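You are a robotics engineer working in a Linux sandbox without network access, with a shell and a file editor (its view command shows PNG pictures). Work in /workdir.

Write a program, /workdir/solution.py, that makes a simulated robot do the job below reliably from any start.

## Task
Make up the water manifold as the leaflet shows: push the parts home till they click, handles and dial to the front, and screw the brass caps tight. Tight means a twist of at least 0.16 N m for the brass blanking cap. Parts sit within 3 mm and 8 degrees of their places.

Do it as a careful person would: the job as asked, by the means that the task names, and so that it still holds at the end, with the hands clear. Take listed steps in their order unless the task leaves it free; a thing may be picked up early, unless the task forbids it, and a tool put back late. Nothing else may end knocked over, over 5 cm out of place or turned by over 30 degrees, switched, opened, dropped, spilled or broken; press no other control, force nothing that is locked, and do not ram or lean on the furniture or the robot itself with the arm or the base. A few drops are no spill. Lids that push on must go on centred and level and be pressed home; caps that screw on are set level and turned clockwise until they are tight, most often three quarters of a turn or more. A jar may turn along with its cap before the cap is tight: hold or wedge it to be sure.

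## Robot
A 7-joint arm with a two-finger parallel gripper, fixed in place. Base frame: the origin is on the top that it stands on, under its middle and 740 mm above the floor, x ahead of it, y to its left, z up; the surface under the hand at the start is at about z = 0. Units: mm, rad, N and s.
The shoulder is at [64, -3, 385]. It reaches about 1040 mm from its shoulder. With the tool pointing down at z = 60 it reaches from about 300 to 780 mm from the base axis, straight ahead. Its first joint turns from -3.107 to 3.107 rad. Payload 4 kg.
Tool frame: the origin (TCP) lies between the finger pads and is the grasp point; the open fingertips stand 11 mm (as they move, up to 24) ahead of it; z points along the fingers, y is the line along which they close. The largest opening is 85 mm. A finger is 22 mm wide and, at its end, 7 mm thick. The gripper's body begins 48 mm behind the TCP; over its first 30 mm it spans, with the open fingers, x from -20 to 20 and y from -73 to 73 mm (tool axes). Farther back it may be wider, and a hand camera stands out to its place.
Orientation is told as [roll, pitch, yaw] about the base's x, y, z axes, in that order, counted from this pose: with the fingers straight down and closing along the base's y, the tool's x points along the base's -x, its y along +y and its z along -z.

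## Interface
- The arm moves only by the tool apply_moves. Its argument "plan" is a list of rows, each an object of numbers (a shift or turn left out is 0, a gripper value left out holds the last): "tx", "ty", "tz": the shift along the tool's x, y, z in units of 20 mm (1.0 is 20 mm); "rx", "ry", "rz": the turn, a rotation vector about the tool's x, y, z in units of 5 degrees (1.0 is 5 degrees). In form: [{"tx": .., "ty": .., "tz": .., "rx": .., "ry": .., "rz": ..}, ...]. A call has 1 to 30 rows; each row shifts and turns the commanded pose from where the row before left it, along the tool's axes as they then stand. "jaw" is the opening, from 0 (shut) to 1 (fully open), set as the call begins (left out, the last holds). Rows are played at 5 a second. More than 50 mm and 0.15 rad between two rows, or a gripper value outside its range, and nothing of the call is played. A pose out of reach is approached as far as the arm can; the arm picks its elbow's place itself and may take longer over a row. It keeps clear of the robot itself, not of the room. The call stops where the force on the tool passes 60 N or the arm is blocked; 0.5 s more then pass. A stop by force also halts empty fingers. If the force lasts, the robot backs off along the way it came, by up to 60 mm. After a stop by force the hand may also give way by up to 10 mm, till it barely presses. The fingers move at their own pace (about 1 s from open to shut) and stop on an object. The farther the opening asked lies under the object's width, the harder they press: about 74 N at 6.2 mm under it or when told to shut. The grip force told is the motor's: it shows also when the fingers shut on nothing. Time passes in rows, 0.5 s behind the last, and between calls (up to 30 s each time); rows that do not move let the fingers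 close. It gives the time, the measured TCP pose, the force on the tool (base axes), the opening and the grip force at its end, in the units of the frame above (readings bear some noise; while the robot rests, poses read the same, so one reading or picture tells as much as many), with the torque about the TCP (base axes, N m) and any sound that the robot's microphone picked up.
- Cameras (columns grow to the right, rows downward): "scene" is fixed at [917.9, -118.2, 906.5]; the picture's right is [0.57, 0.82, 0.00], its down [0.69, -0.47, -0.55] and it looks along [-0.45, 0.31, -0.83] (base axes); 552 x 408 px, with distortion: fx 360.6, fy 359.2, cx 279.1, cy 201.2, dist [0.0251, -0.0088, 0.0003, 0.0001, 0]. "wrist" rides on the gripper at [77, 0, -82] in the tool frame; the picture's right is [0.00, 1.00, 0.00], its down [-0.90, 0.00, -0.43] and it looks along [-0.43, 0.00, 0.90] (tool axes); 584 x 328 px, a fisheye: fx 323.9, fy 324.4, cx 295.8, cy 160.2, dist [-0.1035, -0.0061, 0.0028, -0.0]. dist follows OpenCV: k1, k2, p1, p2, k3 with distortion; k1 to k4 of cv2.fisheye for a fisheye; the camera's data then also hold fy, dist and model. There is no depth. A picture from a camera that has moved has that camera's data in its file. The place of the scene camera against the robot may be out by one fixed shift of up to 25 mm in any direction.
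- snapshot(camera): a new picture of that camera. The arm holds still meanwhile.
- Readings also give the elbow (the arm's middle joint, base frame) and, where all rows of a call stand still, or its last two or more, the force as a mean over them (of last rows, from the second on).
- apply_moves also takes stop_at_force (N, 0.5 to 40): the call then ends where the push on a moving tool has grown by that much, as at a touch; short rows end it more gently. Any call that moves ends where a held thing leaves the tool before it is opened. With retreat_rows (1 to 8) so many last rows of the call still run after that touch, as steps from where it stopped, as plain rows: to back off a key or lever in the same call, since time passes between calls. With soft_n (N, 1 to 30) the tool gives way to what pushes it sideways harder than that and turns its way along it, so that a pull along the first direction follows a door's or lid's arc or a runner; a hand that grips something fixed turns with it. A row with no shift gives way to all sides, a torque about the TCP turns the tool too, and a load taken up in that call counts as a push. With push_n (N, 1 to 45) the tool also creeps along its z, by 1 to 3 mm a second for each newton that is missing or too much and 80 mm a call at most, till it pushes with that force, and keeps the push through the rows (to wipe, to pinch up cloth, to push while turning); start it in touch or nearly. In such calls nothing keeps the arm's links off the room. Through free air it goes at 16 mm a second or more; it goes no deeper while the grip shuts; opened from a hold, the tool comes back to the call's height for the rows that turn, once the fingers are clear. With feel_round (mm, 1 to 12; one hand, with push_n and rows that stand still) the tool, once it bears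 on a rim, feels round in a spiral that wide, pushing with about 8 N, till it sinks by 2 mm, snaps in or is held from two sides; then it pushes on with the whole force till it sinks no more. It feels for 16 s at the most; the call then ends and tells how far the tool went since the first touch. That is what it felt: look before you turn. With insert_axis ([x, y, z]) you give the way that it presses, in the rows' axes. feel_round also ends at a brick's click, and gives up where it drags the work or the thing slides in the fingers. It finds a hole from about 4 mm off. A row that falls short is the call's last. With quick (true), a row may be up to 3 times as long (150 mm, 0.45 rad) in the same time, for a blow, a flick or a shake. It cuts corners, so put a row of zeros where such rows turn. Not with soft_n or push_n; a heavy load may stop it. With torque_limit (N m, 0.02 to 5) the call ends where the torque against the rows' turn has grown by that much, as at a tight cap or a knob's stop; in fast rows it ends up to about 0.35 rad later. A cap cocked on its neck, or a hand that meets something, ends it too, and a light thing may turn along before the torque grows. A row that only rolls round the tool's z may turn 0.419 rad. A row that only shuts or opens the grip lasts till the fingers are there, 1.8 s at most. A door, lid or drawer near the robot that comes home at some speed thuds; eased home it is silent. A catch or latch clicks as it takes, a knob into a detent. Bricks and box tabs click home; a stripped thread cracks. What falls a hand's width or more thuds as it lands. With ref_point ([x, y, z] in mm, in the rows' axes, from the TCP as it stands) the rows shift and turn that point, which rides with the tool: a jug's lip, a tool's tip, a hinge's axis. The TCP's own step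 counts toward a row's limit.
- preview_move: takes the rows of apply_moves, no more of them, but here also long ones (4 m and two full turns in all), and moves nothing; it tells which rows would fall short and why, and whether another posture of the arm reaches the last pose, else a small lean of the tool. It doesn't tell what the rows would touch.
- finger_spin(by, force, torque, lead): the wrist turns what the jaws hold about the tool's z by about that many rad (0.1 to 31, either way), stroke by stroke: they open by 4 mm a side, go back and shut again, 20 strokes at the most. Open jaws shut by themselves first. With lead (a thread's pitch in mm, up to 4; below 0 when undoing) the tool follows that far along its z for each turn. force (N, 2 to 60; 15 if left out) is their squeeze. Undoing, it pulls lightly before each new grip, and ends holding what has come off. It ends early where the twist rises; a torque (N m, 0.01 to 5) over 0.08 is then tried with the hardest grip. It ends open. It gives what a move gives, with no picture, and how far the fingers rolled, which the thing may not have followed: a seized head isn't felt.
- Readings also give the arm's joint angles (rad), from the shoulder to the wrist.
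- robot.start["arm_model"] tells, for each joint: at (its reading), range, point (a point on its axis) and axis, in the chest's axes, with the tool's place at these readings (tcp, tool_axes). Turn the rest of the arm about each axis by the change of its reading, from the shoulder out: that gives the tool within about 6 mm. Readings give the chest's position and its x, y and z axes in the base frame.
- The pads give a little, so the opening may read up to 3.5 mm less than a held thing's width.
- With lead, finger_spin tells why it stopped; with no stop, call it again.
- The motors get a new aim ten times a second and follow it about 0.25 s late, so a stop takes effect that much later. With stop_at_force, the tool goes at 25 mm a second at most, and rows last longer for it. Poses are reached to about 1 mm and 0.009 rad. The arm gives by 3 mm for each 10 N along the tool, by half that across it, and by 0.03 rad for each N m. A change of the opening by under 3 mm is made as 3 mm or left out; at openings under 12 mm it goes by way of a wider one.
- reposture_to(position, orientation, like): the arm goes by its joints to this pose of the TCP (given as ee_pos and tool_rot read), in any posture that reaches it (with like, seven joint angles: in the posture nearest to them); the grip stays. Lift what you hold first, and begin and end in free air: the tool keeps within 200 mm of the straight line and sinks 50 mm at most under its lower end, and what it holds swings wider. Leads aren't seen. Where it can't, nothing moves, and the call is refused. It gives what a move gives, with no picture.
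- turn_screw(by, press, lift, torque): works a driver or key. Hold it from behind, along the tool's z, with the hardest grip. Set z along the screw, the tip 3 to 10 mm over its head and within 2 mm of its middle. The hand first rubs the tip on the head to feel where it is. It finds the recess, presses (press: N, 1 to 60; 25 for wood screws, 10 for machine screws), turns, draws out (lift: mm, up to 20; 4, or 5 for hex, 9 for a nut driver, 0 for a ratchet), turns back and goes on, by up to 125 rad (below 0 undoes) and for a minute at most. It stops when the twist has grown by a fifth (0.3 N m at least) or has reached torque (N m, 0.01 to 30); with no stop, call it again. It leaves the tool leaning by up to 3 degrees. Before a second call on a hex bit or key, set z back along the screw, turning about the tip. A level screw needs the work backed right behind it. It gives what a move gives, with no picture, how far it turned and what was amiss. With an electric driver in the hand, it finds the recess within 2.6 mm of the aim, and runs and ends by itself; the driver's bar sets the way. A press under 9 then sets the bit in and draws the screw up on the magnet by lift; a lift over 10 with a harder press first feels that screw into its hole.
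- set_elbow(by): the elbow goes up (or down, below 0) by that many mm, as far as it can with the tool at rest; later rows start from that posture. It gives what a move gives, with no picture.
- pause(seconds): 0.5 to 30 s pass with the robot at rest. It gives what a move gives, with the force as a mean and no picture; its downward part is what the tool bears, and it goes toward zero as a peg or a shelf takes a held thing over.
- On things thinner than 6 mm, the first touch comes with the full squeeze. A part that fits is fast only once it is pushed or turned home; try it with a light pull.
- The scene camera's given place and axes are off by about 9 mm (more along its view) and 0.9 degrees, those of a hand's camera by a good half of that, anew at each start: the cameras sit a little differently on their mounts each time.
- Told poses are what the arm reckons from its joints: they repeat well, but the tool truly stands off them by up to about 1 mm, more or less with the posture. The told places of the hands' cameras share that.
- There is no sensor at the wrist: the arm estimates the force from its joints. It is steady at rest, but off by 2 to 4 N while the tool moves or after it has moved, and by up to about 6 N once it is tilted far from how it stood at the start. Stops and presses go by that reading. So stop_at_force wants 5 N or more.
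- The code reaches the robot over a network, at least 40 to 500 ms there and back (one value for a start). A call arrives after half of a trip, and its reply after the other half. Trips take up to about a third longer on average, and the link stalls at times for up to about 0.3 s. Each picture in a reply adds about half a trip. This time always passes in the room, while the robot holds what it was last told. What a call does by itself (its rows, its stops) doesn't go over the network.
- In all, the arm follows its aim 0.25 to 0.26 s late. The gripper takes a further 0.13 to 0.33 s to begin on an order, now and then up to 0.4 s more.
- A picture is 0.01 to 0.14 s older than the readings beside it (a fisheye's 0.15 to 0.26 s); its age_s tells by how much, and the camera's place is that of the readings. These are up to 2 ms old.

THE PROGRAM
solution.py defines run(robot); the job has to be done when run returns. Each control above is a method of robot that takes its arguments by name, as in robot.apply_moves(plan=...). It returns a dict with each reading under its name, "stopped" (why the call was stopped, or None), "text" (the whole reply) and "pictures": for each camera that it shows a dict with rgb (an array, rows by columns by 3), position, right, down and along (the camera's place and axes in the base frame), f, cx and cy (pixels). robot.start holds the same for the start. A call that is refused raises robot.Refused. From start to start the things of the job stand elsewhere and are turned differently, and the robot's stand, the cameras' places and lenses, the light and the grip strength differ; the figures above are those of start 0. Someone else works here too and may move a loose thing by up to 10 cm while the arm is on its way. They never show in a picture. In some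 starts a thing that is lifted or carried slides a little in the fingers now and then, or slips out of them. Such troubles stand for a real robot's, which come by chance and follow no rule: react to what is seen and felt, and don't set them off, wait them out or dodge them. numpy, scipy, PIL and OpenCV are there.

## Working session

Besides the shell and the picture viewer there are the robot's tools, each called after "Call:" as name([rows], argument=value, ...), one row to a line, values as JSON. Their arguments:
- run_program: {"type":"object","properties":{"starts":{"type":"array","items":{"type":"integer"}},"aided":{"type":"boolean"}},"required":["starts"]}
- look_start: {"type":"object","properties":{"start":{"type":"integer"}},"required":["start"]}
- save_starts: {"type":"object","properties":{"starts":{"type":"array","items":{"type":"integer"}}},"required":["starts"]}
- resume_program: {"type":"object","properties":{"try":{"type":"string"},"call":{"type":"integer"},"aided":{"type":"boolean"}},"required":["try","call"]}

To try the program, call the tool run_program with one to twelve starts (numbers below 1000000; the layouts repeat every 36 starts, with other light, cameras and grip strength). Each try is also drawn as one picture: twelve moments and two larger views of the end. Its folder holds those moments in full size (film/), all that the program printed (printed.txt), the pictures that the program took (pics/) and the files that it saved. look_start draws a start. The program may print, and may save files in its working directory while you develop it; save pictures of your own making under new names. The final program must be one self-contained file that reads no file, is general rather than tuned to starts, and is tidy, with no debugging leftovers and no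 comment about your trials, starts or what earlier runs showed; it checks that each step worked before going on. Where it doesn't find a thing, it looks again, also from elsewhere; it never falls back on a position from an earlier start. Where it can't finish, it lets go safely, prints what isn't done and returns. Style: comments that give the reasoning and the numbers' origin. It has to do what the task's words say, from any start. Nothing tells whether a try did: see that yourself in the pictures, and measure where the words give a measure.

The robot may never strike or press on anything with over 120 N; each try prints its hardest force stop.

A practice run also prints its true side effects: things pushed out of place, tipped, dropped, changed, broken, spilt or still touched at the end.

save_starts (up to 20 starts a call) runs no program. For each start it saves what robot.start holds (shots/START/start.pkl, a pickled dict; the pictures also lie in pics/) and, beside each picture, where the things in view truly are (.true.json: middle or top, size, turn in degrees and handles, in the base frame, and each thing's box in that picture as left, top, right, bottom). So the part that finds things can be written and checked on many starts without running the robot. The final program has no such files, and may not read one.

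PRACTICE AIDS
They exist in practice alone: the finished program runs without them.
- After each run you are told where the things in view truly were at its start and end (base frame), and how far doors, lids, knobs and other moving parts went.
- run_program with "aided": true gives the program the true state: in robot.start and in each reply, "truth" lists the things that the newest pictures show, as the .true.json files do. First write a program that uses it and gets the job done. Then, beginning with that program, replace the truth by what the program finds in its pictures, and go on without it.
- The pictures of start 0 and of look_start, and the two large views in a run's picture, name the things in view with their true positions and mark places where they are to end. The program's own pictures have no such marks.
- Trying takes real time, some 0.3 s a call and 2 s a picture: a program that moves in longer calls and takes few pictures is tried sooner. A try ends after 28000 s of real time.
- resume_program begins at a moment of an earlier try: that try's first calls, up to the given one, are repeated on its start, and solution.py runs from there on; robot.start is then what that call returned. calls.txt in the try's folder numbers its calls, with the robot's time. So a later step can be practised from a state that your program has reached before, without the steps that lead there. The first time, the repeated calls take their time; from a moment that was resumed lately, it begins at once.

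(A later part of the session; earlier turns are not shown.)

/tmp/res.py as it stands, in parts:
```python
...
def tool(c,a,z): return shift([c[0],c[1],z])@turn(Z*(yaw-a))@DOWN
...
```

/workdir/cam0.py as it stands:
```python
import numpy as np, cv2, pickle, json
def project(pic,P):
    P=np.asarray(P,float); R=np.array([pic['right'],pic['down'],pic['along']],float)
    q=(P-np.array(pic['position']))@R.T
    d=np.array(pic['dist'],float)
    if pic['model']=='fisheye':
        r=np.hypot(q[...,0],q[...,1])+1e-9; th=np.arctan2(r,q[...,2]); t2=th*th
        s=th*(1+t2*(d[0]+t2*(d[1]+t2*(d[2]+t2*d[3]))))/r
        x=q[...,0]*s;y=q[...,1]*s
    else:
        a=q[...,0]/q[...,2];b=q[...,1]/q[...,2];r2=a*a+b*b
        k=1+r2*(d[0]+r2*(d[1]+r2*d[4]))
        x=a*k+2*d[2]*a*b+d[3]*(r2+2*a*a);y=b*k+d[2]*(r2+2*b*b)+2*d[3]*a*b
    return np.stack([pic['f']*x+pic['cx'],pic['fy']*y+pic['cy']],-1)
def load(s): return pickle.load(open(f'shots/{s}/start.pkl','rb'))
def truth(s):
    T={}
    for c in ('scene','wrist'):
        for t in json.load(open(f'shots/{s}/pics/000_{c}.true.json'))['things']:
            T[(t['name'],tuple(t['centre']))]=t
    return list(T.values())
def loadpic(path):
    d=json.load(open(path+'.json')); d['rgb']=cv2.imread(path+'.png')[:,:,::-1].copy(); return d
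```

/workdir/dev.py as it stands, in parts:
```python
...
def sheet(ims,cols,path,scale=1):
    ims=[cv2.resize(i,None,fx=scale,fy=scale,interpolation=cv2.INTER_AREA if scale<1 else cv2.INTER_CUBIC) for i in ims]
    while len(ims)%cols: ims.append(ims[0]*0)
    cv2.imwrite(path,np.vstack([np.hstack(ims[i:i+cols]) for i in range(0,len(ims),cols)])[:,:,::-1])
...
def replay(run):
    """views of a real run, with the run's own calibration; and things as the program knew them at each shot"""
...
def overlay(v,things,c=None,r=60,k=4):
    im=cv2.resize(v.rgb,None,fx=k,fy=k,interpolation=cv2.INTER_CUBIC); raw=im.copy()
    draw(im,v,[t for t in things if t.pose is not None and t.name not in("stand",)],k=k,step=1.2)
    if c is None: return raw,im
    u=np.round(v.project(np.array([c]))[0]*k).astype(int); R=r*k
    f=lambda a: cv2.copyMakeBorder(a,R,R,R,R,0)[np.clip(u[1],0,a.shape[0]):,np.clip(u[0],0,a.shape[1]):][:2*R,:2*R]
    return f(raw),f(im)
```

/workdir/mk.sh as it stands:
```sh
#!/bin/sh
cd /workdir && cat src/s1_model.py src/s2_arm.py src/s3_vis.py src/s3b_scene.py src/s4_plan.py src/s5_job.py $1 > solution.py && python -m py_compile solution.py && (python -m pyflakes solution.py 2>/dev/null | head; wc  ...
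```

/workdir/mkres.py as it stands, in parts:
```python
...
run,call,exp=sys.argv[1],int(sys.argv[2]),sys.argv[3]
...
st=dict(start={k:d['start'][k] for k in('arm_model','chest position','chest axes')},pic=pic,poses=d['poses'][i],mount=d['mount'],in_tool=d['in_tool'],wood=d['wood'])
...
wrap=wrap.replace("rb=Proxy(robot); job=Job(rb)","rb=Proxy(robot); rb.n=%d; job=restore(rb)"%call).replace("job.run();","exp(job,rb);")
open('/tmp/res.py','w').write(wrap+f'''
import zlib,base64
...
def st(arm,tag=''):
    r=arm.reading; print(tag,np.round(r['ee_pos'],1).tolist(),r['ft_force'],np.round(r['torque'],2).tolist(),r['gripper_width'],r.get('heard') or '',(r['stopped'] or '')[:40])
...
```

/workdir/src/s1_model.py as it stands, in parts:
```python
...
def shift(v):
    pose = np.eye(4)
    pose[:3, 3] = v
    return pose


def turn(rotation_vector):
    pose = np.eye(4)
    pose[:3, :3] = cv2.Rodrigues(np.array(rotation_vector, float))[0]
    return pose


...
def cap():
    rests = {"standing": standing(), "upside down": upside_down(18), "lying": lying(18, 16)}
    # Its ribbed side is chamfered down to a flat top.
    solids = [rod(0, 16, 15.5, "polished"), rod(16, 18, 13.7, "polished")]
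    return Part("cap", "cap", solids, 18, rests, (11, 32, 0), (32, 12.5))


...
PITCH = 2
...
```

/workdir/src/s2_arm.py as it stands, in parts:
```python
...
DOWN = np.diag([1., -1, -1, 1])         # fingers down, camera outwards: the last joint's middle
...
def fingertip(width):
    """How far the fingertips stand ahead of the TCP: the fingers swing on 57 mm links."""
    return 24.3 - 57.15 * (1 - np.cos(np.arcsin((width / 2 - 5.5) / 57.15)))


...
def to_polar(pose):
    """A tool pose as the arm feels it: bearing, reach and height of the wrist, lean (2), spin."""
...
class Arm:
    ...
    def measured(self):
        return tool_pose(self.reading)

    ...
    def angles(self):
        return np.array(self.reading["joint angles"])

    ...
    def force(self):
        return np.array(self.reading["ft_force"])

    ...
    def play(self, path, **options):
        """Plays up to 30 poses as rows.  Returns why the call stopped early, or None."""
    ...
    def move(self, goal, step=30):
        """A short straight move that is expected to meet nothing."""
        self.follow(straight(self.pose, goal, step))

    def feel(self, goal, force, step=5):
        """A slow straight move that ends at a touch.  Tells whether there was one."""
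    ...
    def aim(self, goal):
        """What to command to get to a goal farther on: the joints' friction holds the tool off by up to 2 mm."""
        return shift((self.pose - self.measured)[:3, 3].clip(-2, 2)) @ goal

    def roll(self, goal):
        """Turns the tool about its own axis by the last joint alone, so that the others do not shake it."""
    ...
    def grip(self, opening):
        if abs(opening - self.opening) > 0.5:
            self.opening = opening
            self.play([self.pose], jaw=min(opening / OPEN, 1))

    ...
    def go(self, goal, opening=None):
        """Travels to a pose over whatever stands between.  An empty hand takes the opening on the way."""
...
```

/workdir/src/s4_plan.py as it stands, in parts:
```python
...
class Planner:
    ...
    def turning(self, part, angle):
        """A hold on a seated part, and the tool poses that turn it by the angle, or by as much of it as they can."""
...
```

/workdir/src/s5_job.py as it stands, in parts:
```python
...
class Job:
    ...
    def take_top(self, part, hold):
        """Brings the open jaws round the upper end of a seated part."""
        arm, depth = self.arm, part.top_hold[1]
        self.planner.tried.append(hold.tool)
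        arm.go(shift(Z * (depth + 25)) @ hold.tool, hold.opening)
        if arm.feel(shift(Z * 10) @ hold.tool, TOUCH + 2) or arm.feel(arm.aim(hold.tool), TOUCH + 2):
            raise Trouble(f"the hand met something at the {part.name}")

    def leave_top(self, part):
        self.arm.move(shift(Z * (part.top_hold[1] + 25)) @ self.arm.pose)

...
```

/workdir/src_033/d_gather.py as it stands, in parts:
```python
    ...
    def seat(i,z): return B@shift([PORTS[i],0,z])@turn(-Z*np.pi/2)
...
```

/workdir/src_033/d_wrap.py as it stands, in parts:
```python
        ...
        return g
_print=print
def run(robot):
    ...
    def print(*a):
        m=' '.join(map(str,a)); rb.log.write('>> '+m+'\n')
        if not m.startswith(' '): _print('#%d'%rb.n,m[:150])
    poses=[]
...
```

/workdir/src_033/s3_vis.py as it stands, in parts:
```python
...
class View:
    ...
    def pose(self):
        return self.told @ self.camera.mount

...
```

```bash
cd /workdir; export OMP_NUM_THREADS=1 OPENBLAS_NUM_THREADS=1; cat > t.py <<'E'
from dev import *
d,cam,views,world=replay('045_start54')
ims=[]
for i in (41,42,43,44,45,46,47,48):
    W=world(i); caps=[t for t in W if t.name=='cap']
    c=caps[1].middle if caps[1].pose is not None else caps[1].seat[:3,3]
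    if i>=44: c=caps[1].seat[:3,3]
    a,b=overlay(views[i],W,c,r=42,k=4); ims.append(a)
sheet(ims,4,'v/a.png')
E
python t.py; cat ecom.py | head -30; tail -5 runs/045_start54/printed.txt
```

```text
def common(job):
    global arm,cap,yaw,z,c
    arm=job.arm; cap=job.parts[8]; yaw=yaw_of(arm.pose@DOWN); z=arm.pose[2,3]-8; c=cap.seat[:2,3]+[-0.2,-0.45]
def s(tag):
    r=arm.reading; _print(tag,'c',(arm.pose[:2,3]-c).round(1),'m',(arm.measured[:3,3]-np.r_[c,z]).round(1),'t',(arm.measured[:2,2]*1000).round(0),r['ft_force'],np.round(r['torque'],2).tolist(),r.get('heard') or '',(r['stopped'] or '')[:40])
def tool(c,a,z): return shift([c[0],c[1],z])@turn(Z*(yaw-a))@DOWN
#226 trouble: the way is out of reach
#482 trouble: the blue valve has come loose
#522 trouble: the cap has not clicked
#662 trouble: the cap has not gone down its thread
#664 not done: cap, cap, gauge
```

View /workdir/v/a.png

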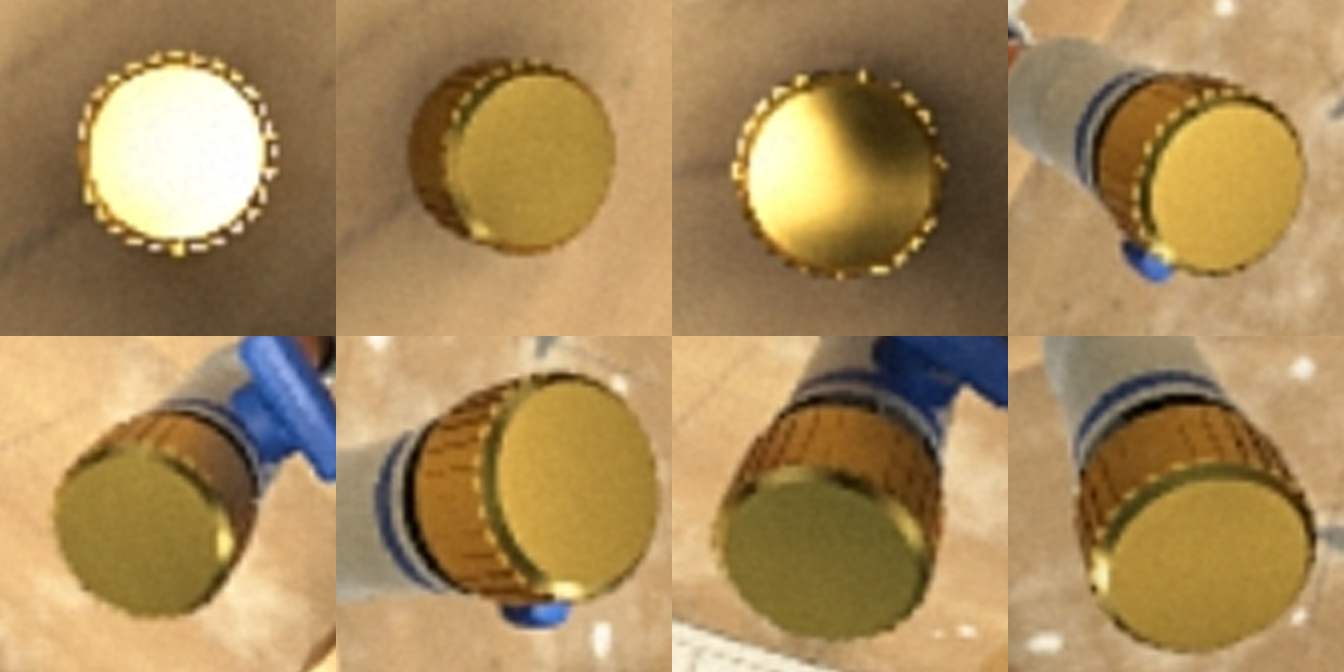

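```bash
cd /workdir; cat > e10.py <<'E'
def exp(job,rb):
    arm=job.arm; start=arm.measured; st(arm,'start')
    for k in range(1,9):
        arm.roll(start@turn(Z*k*0.2)@shift(Z*PITCH*k*0.2/6.28)); st(arm,'r%d %s'%(k,arm.angles.round(3).tolist()))
E
python mkres.py 045_start54 472 e10.py | tail -c 200
```

```text
CompletedProcess(args=['/workdir/mk.sh', '/tmp/res.py'], returncode=0, stdout='1940 solution.py\n', stderr='')
```

Call:
resume_program(try="045_start54", call=472)

```text
start 54: the program ran to its end; ended at 990 s after 9 calls; force stops 0; side effects: wm cap1 is still touched; picture: runs/046_start54/film.png
truly, at the start (base frame, mm): long copper pipe middle [80.0, 298.0, 54.0], turned 0.0 degrees; short copper pipe middle [224.0, 298.0, 39.0], turned 0.0 degrees; long copper pipe middle [128.0, 298.0, 54.0], turned 0.0 degrees; short copper pipe middle [176.0, 298.0, 39.0], turned 0.0 degrees; blue service valve middle [520.0, -16.0, 14.0], turned 118.0 degrees; red service valve middle [640.0, 121.0, 14.0], turned 116.0 degrees; green service valve middle [581.0, 323.0, 14.0], turned 126.0 degrees; brass blanking cap middle [630.0, 200.0, 9.0], turned -51.0 degrees; brass blanking cap middle [751.0, 206.0, 9.0], turned -34.0 degrees; brass blanking cap middle [836.0, 183.0, 9.0], turned -21.0 degrees; straight coupler middle [271.0, 356.0, 13.0], turned 88.0 degrees; test gauge middle [226.0, 74.0, 12.0], turned -4.0 degrees; manifold leaflet middle [440.0, 521.0, 133.0], turned 4.0 degrees
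truly, at the end (base frame, mm): long copper pipe middle [453.0, 213.0, 97.0], turned -42.0 degrees; long copper pipe middle [321.0, 213.0, 97.0], turned -44.0 degrees; blue service valve middle [321.0, 206.0, 153.0], turned -2.0 degrees; red service valve middle [387.0, 206.0, 123.0], turned -3.0 degrees; green service valve middle [453.0, 206.0, 153.0], turned 0.0 degrees; brass blanking cap middle [387.0, 213.0, 154.0], turned 153.0 degrees; brass blanking cap middle [321.0, 213.0, 190.0], turned -111.0 degrees; brass blanking cap middle [836.0, 183.0, 9.0], turned -21.0 degrees; straight coupler middle [519.0, 213.0, 117.0], turned -79.0 degrees; test gauge middle [226.0, 74.0, 12.0], turned -4.0 degrees; manifold leaflet middle [440.0, 521.0, 133.0], turned 4.0 degrees
#472 start [321.4, 213.2, 203.3] [-1.1, -0.8, 0.2] [0.1, -0.11, -0.19] 31.2  
#473 r1 [0.354, 0.436, -0.428, 2.143, 0.312, 0.618, 0.36] [321.4, 213.2, 203.2] [0.1, -0.6, 0.4] [0.05, 0.17, -0.06] 31.2  
#474 r2 [0.365, 0.433, -0.412, 2.143, 0.298, 0.616, 0.18] [321.6, 213.1, 203.2] [-0.3, 0.3, -0.5] [0.01, 0.01, -0.02] 31.2  
#475 r3 [0.374, 0.431, -0.401, 2.143, 0.29, 0.614, -0.014] [321.6, 213.1, 203.1] [0.7, 0.4, -0.9] [0.02, 0.34, -0.05] 31.2  
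#476 r4 [0.391, 0.428, -0.377, 2.145, 0.271, 0.613, -0.194] [321.7, 213.0, 203.0] [-0.7, 0.5, 0.0] [-0.03, 0.07, -0.06] 31.2  
#477 r5 [0.4, 0.428, -0.368, 2.145, 0.265, 0.611, -0.393] [321.7, 213.0, 203.0] [-0.8, -0.3, 0.0] [-0.03, -0.05, -0.11] 31.2  
#478 r6 [0.414, 0.424, -0.347, 2.147, 0.251, 0.607, -0.572] [321.7, 213.0, 202.9] [0.3, 0.5, 0.2] [-0.13, 0.2, -0.14] 31.2  
#479 r7 [0.433, 0.421, -0.323, 2.149, 0.236, 0.604, -0.764] [321.7, 213.0, 202.9] [1.0, -0.8, -0.3] [-0.11, -0.04, 0.0] 31.2  
#480 r8 [0.45, 0.417, -0.302, 2.15, 0.223, 0.6, -0.946] [321.6, 212.9, 202.8] [1.4, -1.5, -0.2] [-0.18, 0.09, -0.03] 31.2  
#480 DONE t=990 cpu=1 pics=0
```

```bash
cd /workdir; grep -a -E '^#(465|468|471|473) ' runs/045_start54/log.txt; sed -n 471,474p runs/045_start54/calls.txt; for s in 36 39 40 42 45 54; do echo $s $(grep -ac 'roll refused' runs/045_start$s/log.txt) $(grep -a -c ' pop' runs/045_start$s/log.txt); done
```

```text
#465 964.9 reposture_to {'position': [321.12253178337426, 213.50428044527385, 202.8271528292419], 'orientation': [0.0, 0.0, 3.1380521763951865], 'like': [0.356, 0.438, -0.433, 2.143, 0.318, 0.618, -1.019131850027985]} p=[321.1, 214.0, 202.9] F=[-0.6, 0.3, -0.5] w=41.7 q=[0.4, 0.4, -0.4, 2.1, 0.3, 0.6, -1.0]  
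#468 973.3 reposture_to {'position': [321.1207176410013, 212.99932372665822, 202.82917267992408], 'orientation': [0.0, 0.0, -1.5743368039895032], 'like': [0.368, 0.435, -0.412, 2.143, 0.298, 0.62, 0.5758479323713376]} p=[320.7, 213.2, 202.9] F=[-1.0, -1.0, -0.1] w=41.7 q=[0.3, 0.4, -0.4, 2.1, 0.3, 0.6, 0.6]  
#471 976.5 reposture_to {'position': [321.29864143097234, 212.99839786104286, 202.8297064601222], 'orientation': [0.0, 0.0, -1.5743368039895032], 'like': [0.351, 0.436, -0.433, 2.145, 0.316, 0.618, 0.5606631947630999]} p=[321.3, 213.3, 202.9] F=[-1.2, -0.7, 0.0] w=41.7 q=[0.4, 0.4, -0.4, 2.1, 0.3, 0.6, 0.6]  
#473 982.9 reposture_to {'position': [321.29864143097234, 212.99839786104286, 202.3297064601222], 'orientation': [0.0, 0.0, 3.1380521763951865], 'like': [0.351, 0.436, -0.433, 2.145, 0.316, 0.618, -1.010131848098263]} p=[321.4, 213.2, 202.5] F=[0.4, 0.7, -0.5] w=31.2 q=[0.4, 0.4, -0.4, 2.1, 0.3, 0.6, -1.0] pop 
471 976.5 s reposture_to
472 977.7 s apply_moves
473 982.9 s reposture_to
474 983.9 s apply_moves
36 0 0
39 0 0
40 0 0
42 0 0
45 0 0
54 0 49
```

```bash
cd /workdir; cat > e10.py <<'E'
def exp(job,rb):
    arm=job.arm; st(arm,'start')
    arm.call('reposture_to',**{'position': [321.29864143097234, 212.99839786104286, 202.3297064601222], 'orientation': [0.0, 0.0, 3.1380521763951865], 'like': [0.351, 0.436, -0.433, 2.145, 0.316, 0.618, -1.010131848098263]}); st(arm,str(arm.angles.tolist())); _print(arm.reading['text'])
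E
python mkres.py 045_start54 472 e10.py | tail -c 200
```

```text
CompletedProcess(args=['/workdir/mk.sh', '/tmp/res.py'], returncode=0, stdout='1939 solution.py\n', stderr='')
```

Call:
resume_program(try="045_start54", call=472)

```text
start 54: the program ran to its end; ended at 984 s after 2 calls; force stops 0; side effects: wm cap1 is still touched; picture: runs/047_start54/film.png
truly, at the start (base frame, mm): long copper pipe middle [80.0, 298.0, 54.0], turned 0.0 degrees; short copper pipe middle [224.0, 298.0, 39.0], turned 0.0 degrees; long copper pipe middle [128.0, 298.0, 54.0], turned 0.0 degrees; short copper pipe middle [176.0, 298.0, 39.0], turned 0.0 degrees; blue service valve middle [520.0, -16.0, 14.0], turned 118.0 degrees; red service valve middle [640.0, 121.0, 14.0], turned 116.0 degrees; green service valve middle [581.0, 323.0, 14.0], turned 126.0 degrees; brass blanking cap middle [630.0, 200.0, 9.0], turned -51.0 degrees; brass blanking cap middle [751.0, 206.0, 9.0], turned -34.0 degrees; brass blanking cap middle [836.0, 183.0, 9.0], turned -21.0 degrees; straight coupler middle [271.0, 356.0, 13.0], turned 88.0 degrees; test gauge middle [226.0, 74.0, 12.0], turned -4.0 degrees; manifold leaflet middle [440.0, 521.0, 133.0], turned 4.0 degrees
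truly, at the end (base frame, mm): long copper pipe middle [453.0, 213.0, 97.0], turned -42.0 degrees; long copper pipe middle [321.0, 213.0, 97.0], turned -44.0 degrees; blue service valve middle [321.0, 206.0, 153.0], turned -2.0 degrees; red service valve middle [387.0, 206.0, 123.0], turned -3.0 degrees; green service valve middle [453.0, 206.0, 153.0], turned 0.0 degrees; brass blanking cap middle [387.0, 213.0, 154.0], turned 153.0 degrees; brass blanking cap middle [321.0, 213.0, 190.0], turned -109.0 degrees; brass blanking cap middle [836.0, 183.0, 9.0], turned -21.0 degrees; straight coupler middle [519.0, 213.0, 117.0], turned -79.0 degrees; test gauge middle [226.0, 74.0, 12.0], turned -4.0 degrees; manifold leaflet middle [440.0, 521.0, 133.0], turned 4.0 degrees
#472 start [321.4, 213.2, 203.3] [-1.1, -0.8, 0.2] [0.1, -0.11, -0.19] 31.2  
#473 [0.389, 0.429, -0.382, 2.143, 0.281, 0.614, -0.979] [321.7, 212.9, 202.8] [1.6, -1.7, -0.7] [-0.01, 0.13, -0.15] 31.2  
t: 984.0
ee_pos: [321.7, 212.9, 202.8]
tool_rot: [0.003, 0.002, 3.133]
ft_force: [1.6, -1.7, -0.7]
torque: [-0.01, 0.13, -0.15]
gripper_width: 31.2
grasp_force: 16.1
joint angles: [0.389, 0.429, -0.382, 2.143, 0.281, 0.614, -0.979]
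elbow: [223.1, 60.1, 768.2]
chest position: [0.1, 0.1, 384.9]
chest axes: [[1.0, 0.0, 0.0], [0.0, 1.0, 0.0], [0.0, 0.0, 1.0]]
#473 DONE t=984 cpu=0 pics=0
```

```bash
cd /workdir; cat > e10.py <<'E'
def exp(job,rb):
    arm=job.arm; st(arm,'start'); cap=job.parts[9]; cap.seated=True; cap.pose=cap.seat.copy()
    base=arm.measured; c=np.array([321.2,213.3])
    def at(z): 
        p=base.copy(); p[:3,3]=[c[0],c[1],z]; return p
    def press():
        arm.move(at(255)); arm.grip(0); arm.feel(at(228),7); arm.feel(at(215),7,step=2); st(arm,'touch')
        for k in range(6):
            arm.play([shift(-Z*2.6)@arm.pose]*2); st(arm,'p')
        arm.move(at(255)); st(arm,'up')
    arm.pose=arm.measured
    arm.move(at(230)); arm.feel(at(209.5),9); arm.grip(0); st(arm,'grip')
    arm.feel(at(245),25); st(arm,'lifted'); arm.call('pause',seconds=2); st(arm,'pause')
    arm.feel(at(214),7); st(arm,'down'); arm.grip(52); st(arm,'open')
    press()
E
python mkres.py 045_start54 501 e10.py | tail -c 200
```

```text
CompletedProcess(args=['/workdir/mk.sh', '/tmp/res.py'], returncode=0, stdout='1951 solution.py\n', stderr='')
```

Call:
resume_program(try="045_start54", call=501)

```text
start 54: the program ran to its end; ended at 1054 s after 19 calls; force stops 1, the hardest at 60 N; side effects: none; picture: runs/048_start54/film.png
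truly, at the start (base frame, mm): long copper pipe middle [80.0, 298.0, 54.0], turned 0.0 degrees; short copper pipe middle [224.0, 298.0, 39.0], turned 0.0 degrees; long copper pipe middle [128.0, 298.0, 54.0], turned 0.0 degrees; short copper pipe middle [176.0, 298.0, 39.0], turned 0.0 degrees; blue service valve middle [520.0, -16.0, 14.0], turned 118.0 degrees; red service valve middle [640.0, 121.0, 14.0], turned 116.0 degrees; green service valve middle [581.0, 323.0, 14.0], turned 126.0 degrees; brass blanking cap middle [630.0, 200.0, 9.0], turned -51.0 degrees; brass blanking cap middle [751.0, 206.0, 9.0], turned -34.0 degrees; brass blanking cap middle [836.0, 183.0, 9.0], turned -21.0 degrees; straight coupler middle [271.0, 356.0, 13.0], turned 88.0 degrees; test gauge middle [226.0, 74.0, 12.0], turned -4.0 degrees; manifold leaflet middle [440.0, 521.0, 133.0], turned 4.0 degrees
truly, at the end (base frame, mm): long copper pipe middle [453.0, 213.0, 97.0], turned -42.0 degrees; short copper pipe middle [519.0, 213.0, 82.0], turned -43.0 degrees; long copper pipe middle [321.0, 213.0, 97.0], turned -44.0 degrees; blue service valve middle [322.0, 206.0, 153.0], turned 5.0 degrees; red service valve middle [387.0, 206.0, 123.0], turned -3.0 degrees; green service valve middle [453.0, 206.0, 153.0], turned 0.0 degrees; brass blanking cap middle [387.0, 213.0, 154.0], turned 153.0 degrees; brass blanking cap middle [321.0, 213.0, 190.0], turned -88.0 degrees; brass blanking cap middle [836.0, 183.0, 9.0], turned -21.0 degrees; straight coupler middle [519.0, 213.0, 117.0], turned -79.0 degrees; test gauge middle [226.0, 74.0, 12.0], turned -4.0 degrees; manifold leaflet middle [440.0, 521.0, 133.0], turned 4.0 degrees
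#501 start [320.9, 213.0, 249.8] [-0.3, 0.0, -0.5] [0.08, 0.03, -0.27] 52.5  
#504 grip [321.0, 213.3, 209.4] [-0.5, -0.2, 1.4] [0.05, 0.19, 0.12] 31.2  
#505 lifted [320.7, 213.6, 244.8] [0.2, -0.3, -0.2] [0.13, 0.14, -0.21] 31.2  
#506 pause [320.7, 213.6, 244.6] [0.2, -0.3, -0.2] [0.14, 0.13, -0.21] 31.2  
#507 down [321.3, 213.3, 213.6] [-0.7, 0.2, 0.0] [0.08, -0.03, -0.01] 31.2  
#508 open [321.3, 213.2, 213.7] [-0.7, 0.1, 0.8] [0.08, -0.07, -0.08] 51.9  
#512 touch [321.8, 213.8, 224.6] [-0.1, 0.6, 1.6] [-0.27, 0.06, 0.11] 0.0  stopped in row 4: the force on the tool 
#513 p [322.0, 214.0, 224.5] [-0.5, 0.4, 8.3] [-0.24, 0.26, 0.07] 0.0  
#514 p [322.1, 214.0, 224.4] [-0.8, 0.3, 13.2] [-0.28, 0.28, 0.07] 0.0  
#515 p [322.6, 214.2, 224.0] [-1.7, -0.6, 20.8] [-0.3, 0.37, 0.05] 0.0  
#516 p [322.9, 214.3, 223.7] [-2.1, -1.1, 25.1] [-0.37, 0.42, 0.05] 0.0  
#517 p [322.1, 214.2, 223.0] [-0.2, 1.1, 1.3] [-0.07, 0.11, -0.07] 0.0  stopped in row 2: the force on the tool 
#518 p [322.3, 214.3, 222.9] [-1.4, 0.1, 8.1] [-0.11, 0.14, -0.06] 0.0  
#519 up [321.3, 212.7, 255.3] [0.0, 1.1, -0.7] [-0.09, 0.05, -0.18] 0.0  
#519 DONE t=1054 cpu=0 pics=0
```

```bash
cd /workdir; cat >> e10.py <<'E'
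    arm.grip(52); arm.move(at(230)); arm.feel(at(209.5),9); arm.grip(0); st(arm,'grip')
    for k in range(6):
        arm.play([shift(Z*1.5)@arm.pose]*2); st(arm,'pull')
    arm.feel(at(212),7); arm.grip(52); st(arm,'open'); arm.move(at(255))
E
sed -i 's/^    arm.move(at(230)); arm.feel(at(209.5),9); arm.grip(0); st(arm,.grip.)\n    arm.feel(at(245)//' e10.py
python - <<'E'
s=open('/workdir/e10.py').read()
a=s.index("    arm.move(at(230))"); b=s.index("    press()")
s=s[:a]+s[b:]
s=s.replace("st(arm,'p')","st(arm,'p'); _print(arm.reading['stopped'] or '',end='')")
open('/workdir/e10.py','w').write(s)
E
python mkres.py 045_start54 501 e10.py | tail -c 200
```

```text
CompletedProcess(args=['/workdir/mk.sh', '/tmp/res.py'], returncode=0, stdout='1952 solution.py\n', stderr='')
```

Call:
resume_program(try="045_start54", call=501)

```text
start 54: the program ran to its end; ended at 1056 s after 25 calls; force stops 0; side effects: none; picture: runs/049_start54/film.png
truly, at the start (base frame, mm): long copper pipe middle [80.0, 298.0, 54.0], turned 0.0 degrees; short copper pipe middle [224.0, 298.0, 39.0], turned 0.0 degrees; long copper pipe middle [128.0, 298.0, 54.0], turned 0.0 degrees; short copper pipe middle [176.0, 298.0, 39.0], turned 0.0 degrees; blue service valve middle [520.0, -16.0, 14.0], turned 118.0 degrees; red service valve middle [640.0, 121.0, 14.0], turned 116.0 degrees; green service valve middle [581.0, 323.0, 14.0], turned 126.0 degrees; brass blanking cap middle [630.0, 200.0, 9.0], turned -51.0 degrees; brass blanking cap middle [751.0, 206.0, 9.0], turned -34.0 degrees; brass blanking cap middle [836.0, 183.0, 9.0], turned -21.0 degrees; straight coupler middle [271.0, 356.0, 13.0], turned 88.0 degrees; test gauge middle [226.0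, 74.0, 12.0], turned -4.0 degrees; manifold leaflet middle [440.0, 521.0, 133.0], turned 4.0 degrees
truly, at the end (base frame, mm): long copper pipe middle [453.0, 213.0, 97.0], turned -42.0 degrees; short copper pipe middle [519.0, 213.0, 82.0], turned -43.0 degrees; long copper pipe middle [321.0, 213.0, 97.0], turned -44.0 degrees; blue service valve middle [322.0, 206.0, 154.0], turned 3.0 degrees; red service valve middle [387.0, 206.0, 123.0], turned -3.0 degrees; green service valve middle [453.0, 206.0, 153.0], turned 0.0 degrees; brass blanking cap middle [387.0, 213.0, 154.0], turned 153.0 degrees; brass blanking cap middle [321.0, 213.0, 191.0], turned -89.0 degrees; brass blanking cap middle [836.0, 183.0, 9.0], turned -21.0 degrees; straight coupler middle [519.0, 213.0, 117.0], turned -79.0 degrees; test gauge middle [226.0, 74.0, 12.0], turned -4.0 degrees; manifold leaflet middle [440.0, 521.0, 133.0], turned 4.0 degrees
#501 start [320.9, 213.0, 249.8] [-0.3, 0.0, -0.5] [0.08, 0.03, -0.27] 52.5  
#505 touch [321.0, 213.9, 224.6] [-1.2, 0.4, 2.2] [-0.17, -0.06, 0.12] 0.0  stopped in row 4: the force on the tool 
#506 p [321.2, 214.1, 224.5] [-1.5, -0.2, 6.3] [-0.09, 0.0, 0.1] 0.0  
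#507 p [321.1, 214.1, 224.3] [-2.0, -0.6, 13.8] [-0.12, 0.04, 0.09] 0.0  
#508 p [321.4, 214.5, 224.0] [-3.0, -1.6, 21.2] [-0.33, 0.11, -0.01] 0.0  
#509 p [321.7, 214.6, 223.6] [-3.5, -1.9, 25.6] [-0.44, 0.22, 0.03] 0.0  
#510 p [321.4, 214.7, 223.3] [-4.3, -2.7, 30.2] [-0.43, 0.1, -0.01] 0.0  
#511 p [321.6, 214.6, 223.2] [-5.9, -2.7, 36.7] [-0.42, 0.15, -0.02] 0.0  
#512 up [321.2, 212.7, 254.0] [-0.5, 0.7, 0.0] [0.08, 0.03, -0.2] 0.0  
#516 grip [321.2, 212.6, 209.5] [-0.8, 1.3, 1.3] [-0.12, 0.1, 0.34] 31.2  
#517 pull [321.3, 212.7, 210.5] [-0.4, 0.4, 0.7] [0.0, 0.12, -0.1] 31.2  
#518 pull [321.3, 212.4, 212.3] [-0.3, 0.2, -0.8] [0.16, 0.14, -0.18] 31.2  
#519 pull [321.5, 212.6, 214.0] [-0.4, 0.5, -0.8] [0.05, 0.11, -0.15] 31.2  
#520 pull [321.3, 212.9, 214.6] [-0.1, 1.0, -1.1] [-0.06, 0.02, -0.24] 31.2  
#521 pull [321.0, 212.5, 216.6] [-0.1, 0.9, -1.3] [-0.07, 0.07, -0.27] 31.2  
#522 pull [321.3, 212.9, 218.7] [-0.7, 0.7, -1.0] [-0.11, 0.1, -0.27] 31.2  
#524 open [321.7, 212.8, 211.8] [-0.5, 1.0, -0.2] [-0.06, -0.06, 0.02] 51.9  
#525 DONE t=1056 cpu=0 pics=0
```

```bash
cd /workdir; grep -a -n -B3 -A8 'press blue valve' runs/045_start54/log.txt | cut -c1-150; cat > e11.py <<'E'
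def exp(job,rb):
    arm=job.arm; v=job.parts[4]; v.seated=True; v.pose=v.seat.copy()
    for k in range(4):
        hold,_=job.planner.turning(v,0.1); job.take_top(v,hold); arm.grip(0); arm.sounds=''; log=[]
        while 'pop' not in arm.sounds and arm.pose[2,3]<hold.tool[2,3]+15:
            arm.play([shift(Z*1.5)@arm.pose]*2); log.append(round(arm.force[2]))
        _print('pull',log,arm.sounds); arm.move(shift(Z*3)@hold.tool); arm.grip(hold.opening); job.leave_top(v); arm.sounds=''; job.planner.tried=[]
        try: job.press(v)
        except Trouble as t: _print(t)
        job.planner.tried=[]
E
sed -i "s/if not m.startswith(' '): _print/if not m.startswith(' ') or 'press' in m and RESUMED: _print/; s/m\[:150\]/m[:250]/; s/^_print=print/_print=print; RESUMED='restore' in open(__file__).read()[-200000:].split('def run(robot)')[-1] if False else False/" src/d_wrap.py; sed -i "s/^_print=print.*/_print=print; RESUMED=False/" src/d_wrap.py; sed -i "s/^open('\/tmp\/res.py','w').write(wrap+/wrap=wrap.replace('RESUMED=False','RESUMED=True')\nopen('\/tmp\/res.py','w').write(wrap+/" mkres.py; grep -n RESUMED mkres.py src/d_wrap.py
```

```text
200-#188 352.0 apply_moves2  p=[321.6, 214.3, 212.5] F=[-2.6, -1.8, 13.0] w=0.0 q=[0.9, 0.4, 0.3, 2.2, -0.2, 0.6, -1.0]  
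201-#189 353.0 apply_moves2  p=[321.9, 214.5, 212.3] F=[-2.8, -1.6, 19.4] w=0.0 q=[0.9, 0.4, 0.3, 2.2, -0.2, 0.6, -1.0]  
202-#190 354.0 apply_moves2  p=[321.0, 213.5, 211.5] F=[-4.1, -3.0, 23.4] w=0.0 q=[0.9, 0.4, 0.3, 2.2, -0.2, 0.6, -1.0] snap 
203:>>   press blue valve: lean 0 1.4/[0, 0, 7] 1.5/[-1, -1, 12] 1.3/[-1, -1, 18] 0.5/[-3, -2, 22] [-0.1 -0. ] snap
204-#191 355.6 apply_moves5  p=[321.2, 213.5, 244.4] F=[-1.2, 0.5, 0.1] w=0.0 q=[1.0, 0.3, 0.4, 2.1, -0.2, 0.7, -1.1]  
205-#192 357.7 apply_moves1 {'jaw': 1.0} p=[320.9, 213.3, 244.1] F=[-1.1, 0.7, 0.1] w=85.2 q=[1.0, 0.3, 0.4, 2.1, -0.2, 0.7, -1.1]  
206-#193 359.9 apply_moves8  p=[287.4, 214.0, 266.6] F=[-1.0, 0.8, -0.4] w=85.2 q=[1.6, 0.2, 0.5, 2.4, 0.6, 0.6, -1.8]  
207-#194 361.0 pause {'seconds': 0.5} p=[287.5, 214.0, 266.6] F=[-0.9, 0.8, -0.4] w=85.2 q=[1.6, 0.2, 0.5, 2.4, 0.6, 0.6, -1.8]  
208-#195 snapshot 20 looks_at_seat/logged
209->>   front blue valve: -2.1 colour 0.80 edge 0.84
210-#196 367.5 apply_moves17  p=[616.4, 148.6, 127.5] F=[-0.1, -0.3, -0.3] w=85.2 q=[0.7, 0.9, 0.3, 1.5, 0.4, 0.6, -1.6]  
211-#197 368.6 pause {'seconds': 0.5} p=[616.2, 149.1, 127.9] F=[0.0, -0.4, -0.3] w=85.2 q=[0.7, 0.9, 0.3, 1.5, 0.4, 0.6, -1.6]  
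mkres.py:11:wrap=wrap.replace('RESUMED=False','RESUMED=True')
src/d_wrap.py:23:_print=print; RESUMED=False
src/d_wrap.py:29:        if not m.startswith(' ') or 'press' in m and RESUMED: _print('#%d'%rb.n,m[:250])
```

```bash
cd /workdir; python mkres.py 045_start54 191 e11.py | tail -c 100
```

```text
ocess(args=['/workdir/mk.sh', '/tmp/res.py'], returncode=0, stdout='1946 solution.py\n', stderr='')
```

Call:
resume_program(try="045_start54", call=191)

```text
start 54: the program ran to its end; ended at 462 s after 85 calls; force stops 0; side effects: none; picture: runs/050_start54/film.png
truly, at the start (base frame, mm): long copper pipe middle [80.0, 298.0, 54.0], turned 0.0 degrees; short copper pipe middle [224.0, 298.0, 39.0], turned 0.0 degrees; long copper pipe middle [128.0, 298.0, 54.0], turned 0.0 degrees; short copper pipe middle [176.0, 298.0, 39.0], turned 0.0 degrees; blue service valve middle [520.0, -16.0, 14.0], turned 118.0 degrees; red service valve middle [640.0, 121.0, 14.0], turned 116.0 degrees; green service valve middle [581.0, 323.0, 14.0], turned 126.0 degrees; brass blanking cap middle [630.0, 200.0, 9.0], turned -51.0 degrees; brass blanking cap middle [751.0, 206.0, 9.0], turned -34.0 degrees; brass blanking cap middle [836.0, 183.0, 9.0], turned -21.0 degrees; straight coupler middle [271.0, 356.0, 13.0], turned 88.0 degrees; test gauge middle [226.0, 74.0, 12.0], turned -4.0 degrees; manifold leaflet middle [440.0, 521.0, 133.0], turned 4.0 degrees
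truly, at the end (base frame, mm): long copper pipe middle [453.0, 213.0, 97.0], turned -42.0 degrees; short copper pipe middle [519.0, 213.0, 82.0], turned -43.0 degrees; long copper pipe middle [321.0, 213.0, 97.0], turned -44.0 degrees; short copper pipe middle [387.0, 213.0, 82.0], turned -30.0 degrees; blue service valve middle [321.0, 206.0, 153.0], turned -3.0 degrees; red service valve middle [640.0, 121.0, 14.0], turned 116.0 degrees; green service valve middle [581.0, 323.0, 14.0], turned 126.0 degrees; brass blanking cap middle [630.0, 200.0, 9.0], turned -51.0 degrees; brass blanking cap middle [751.0, 206.0, 9.0], turned -34.0 degrees; brass blanking cap middle [836.0, 183.0, 9.0], turned -21.0 degrees; straight coupler middle [344.0, 351.0, 13.0], turned -89.0 degrees; test gauge middle [226.0, 74.0, 12.0], turned -4.0 degrees; manifold leaflet middle [440.0, 521.0, 133.0], turned 4.0 degrees
pull [-3, -10, -1] pop
#210   press blue valve: lean 0 1.4/[-1, 0, 7] 1.3/[-1, 0, 11] 1.2/[-2, -1, 18] 0.3/[-2, -2, 24] [-0.   0.2] snap
pull [-3, -9, -13, -1] pop
#231   press blue valve: lean 0 1.4/[0, -1, 7] 1.3/[0, -1, 12] 1.2/[-2, -2, 20] 0.3/[-2, 1, 21] [ 0.4 -0.4] snap
pull [-5, -8, -15, -1] pop
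#252   press blue valve: lean 0 1.4/[-1, 0, 6] 1.3/[-1, -1, 11] 1.2/[-2, -1, 18] 0.4/[-1, -2, 21] [-0.4  0.2] snap
pull [-4, -10, -14, -1] pop
#274   press blue valve: lean 0 1.5/[0, 0, 7] 1.4/[-1, -1, 12] 1.3/[-2, -2, 19] 1.2/[-1, -1, 23] 0.2/[-2, -1, 28] [ 0.2 -0.6] snap
#275 DONE t=462 cpu=2 pics=0
```

```bash
cd /workdir; cat > e10.py <<'E'
def exp(job,rb):
    arm=job.arm; cap=job.parts[9]; cap.seated=True; cap.pose=cap.seat.copy(); v=job.parts[4]; v.pose=v.seat.copy()
    def pull():
        hold,_=job.planner.turning(cap,0.1); job.take_top(cap,hold); arm.grip(0); arm.sounds=''; log=[]
        while 'pop' not in arm.sounds and arm.pose[2,3]<hold.tool[2,3]+7:
            arm.play([shift(Z*1.5)@arm.pose]*2); log.append((round(arm.force[2]),round(arm.measured[2,3]-hold.tool[2,3],1)))
        _print('pull',log,arm.sounds); arm.move(shift(Z*3)@hold.tool); arm.grip(hold.opening); job.leave_top(cap); job.planner.tried=[]
    def press():
        arm.sounds='pop'; job.pushes_unanswered=0
        try: job.press(cap)
        except Trouble as t: _print(t)
        job.planner.tried=[]
    press(); arm.call('pause',seconds=3); _print(arm.sounds); pull(); press(); pull(); press()
E
python mkres.py 045_start54 501 e10.py | tail -c 100
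```

```text
ocess(args=['/workdir/mk.sh', '/tmp/res.py'], returncode=0, stdout='1949 solution.py\n', stderr='')
```

Call:
resume_program(try="045_start54", call=501)

```text
start 54: the program ran to its end; ended at 1115 s after 70 calls; force stops 0; side effects: none; picture: runs/051_start54/film.png
truly, at the start (base frame, mm): long copper pipe middle [80.0, 298.0, 54.0], turned 0.0 degrees; short copper pipe middle [224.0, 298.0, 39.0], turned 0.0 degrees; long copper pipe middle [128.0, 298.0, 54.0], turned 0.0 degrees; short copper pipe middle [176.0, 298.0, 39.0], turned 0.0 degrees; blue service valve middle [520.0, -16.0, 14.0], turned 118.0 degrees; red service valve middle [640.0, 121.0, 14.0], turned 116.0 degrees; green service valve middle [581.0, 323.0, 14.0], turned 126.0 degrees; brass blanking cap middle [630.0, 200.0, 9.0], turned -51.0 degrees; brass blanking cap middle [751.0, 206.0, 9.0], turned -34.0 degrees; brass blanking cap middle [836.0, 183.0, 9.0], turned -21.0 degrees; straight coupler middle [271.0, 356.0, 13.0], turned 88.0 degrees; test gauge middle [226.0, 74.0, 12.0], turned -4.0 degrees; manifold leaflet middle [440.0, 521.0, 133.0], turned 4.0 degrees
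truly, at the end (base frame, mm): long copper pipe middle [453.0, 213.0, 97.0], turned -42.0 degrees; short copper pipe middle [519.0, 213.0, 82.0], turned -43.0 degrees; long copper pipe middle [321.0, 213.0, 97.0], turned -44.0 degrees; blue service valve middle [322.0, 206.0, 153.0], turned 1.0 degrees; red service valve middle [387.0, 206.0, 123.0], turned -3.0 degrees; green service valve middle [453.0, 206.0, 153.0], turned 0.0 degrees; brass blanking cap middle [387.0, 213.0, 154.0], turned 153.0 degrees; brass blanking cap middle [321.0, 213.0, 190.0], turned -91.0 degrees; brass blanking cap middle [836.0, 183.0, 9.0], turned -21.0 degrees; straight coupler middle [519.0, 213.0, 117.0], turned -79.0 degrees; test gauge middle [226.0, 74.0, 12.0], turned -4.0 degrees; manifold leaflet middle [440.0, 521.0, 133.0], turned 4.0 degrees
#514   press cap: lean 0 0.4/[1, -1, 7] 0.3/[0, -1, 12] 0.1/[-1, -2, 20] -0.9/[-1, -1, 23] -0.9/[-2, 0, 30] -0.9/[-2, 0, 37] -0.9/[-2, 0, 42] -1.0/[-2, 0, 49] -1.0/[0, -1, 53] [ 0.5 -0.1] pop
the cap has not clicked
pop
pull [(0, np.float64(2.0)), (-1, np.float64(3.4)), (-1, np.float64(5.0)), (-1, np.float64(5.9)), (-1, np.float64(7.8))] 
#542   press cap: lean 0 0.3/[-2, -1, 8] 0.2/[-2, -1, 13] 0.1/[-2, -2, 20] -0.7/[-2, -1, 23] -0.8/[-1, 0, 29] -0.9/[0, -1, 36] -0.9/[0, -1, 40] -0.8/[0, -1, 48] -1.0/[1, 0, 55] [-4.2 -1.1] pop
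the cap has not clicked
pull [(0, np.float64(1.8)), (-2, np.float64(3.2)), (-2, np.float64(4.9)), (-2, np.float64(6.2)), (-2, np.float64(7.8))] 
#569   press cap: lean 0 0.5/[0, -1, 8] 0.5/[-1, 0, 12] 0.3/[-2, -2, 20] -0.9/[-1, -1, 23] -0.9/[-2, 0, 30] -0.9/[-1, -2, 36] -0.8/[0, -1, 41] -0.9/[0, -1, 48] -0.9/[0, -1, 55] [-1.1 -0.1] pop
the cap has not clicked
#570 DONE t=1115 cpu=1 pics=0
```

```bash
cd /workdir; cat > e10.py <<'E'
def exp(job,rb):
    arm=job.arm; cap=job.parts[9]; cap.seated=True; cap.pose=cap.seat.copy(); v=job.parts[4]; v.pose=v.seat.copy()
    def pull():
        hold,_=job.planner.turning(cap,0.1); job.take_top(cap,hold); arm.grip(0); arm.sounds=''; log=[]
        while 'pop' not in arm.sounds and arm.pose[2,3]<hold.tool[2,3]+7:
            arm.play([shift(Z*1.5)@arm.pose]*2); log.append((round(arm.force[2]),float(round(arm.measured[2,3]-hold.tool[2,3],1))))
        _print('pull',log,arm.sounds); arm.move(shift(Z*3)@hold.tool); arm.grip(hold.opening); job.leave_top(cap); job.planner.tried=[]
    def press():
        arm.sounds='pop'; job.pushes_unanswered=0
        try: job.press(cap)
        except Trouble as t: _print(t)
        job.planner.tried=[]
    press()
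    # grip across the lever: closing along the valve's x
    tool=v.seat@shift([5.3,0,36+fingertip(41)])@turn(Z*np.pi/2)@DOWN
    if abs(to_polar(tool)[5])>2: tool=tool@turn(Z*np.pi)
    arm.go(shift(Z*70)@tool,62); arm.feel(shift(Z*10)@tool,9); arm.feel(arm.aim(tool),9); st(arm,'round')
    arm.grip(40); st(arm,'light'); arm.call('pause',seconds=1); st(arm,'pause'); arm.grip(0); st(arm,'hard')
    for k in range(6):
        arm.play([shift(-Z*2.5)@arm.pose]*2); st(arm,'p')
    arm.move(tool); st(arm,'back'); arm.grip(62); st(arm,'open'); arm.move(shift(Z*70)@tool); pull()
E
python mkres.py 045_start54 501 e10.py | tail -c 100
```

```text
ocess(args=['/workdir/mk.sh', '/tmp/res.py'], returncode=0, stdout='1957 solution.py\n', stderr='')
```

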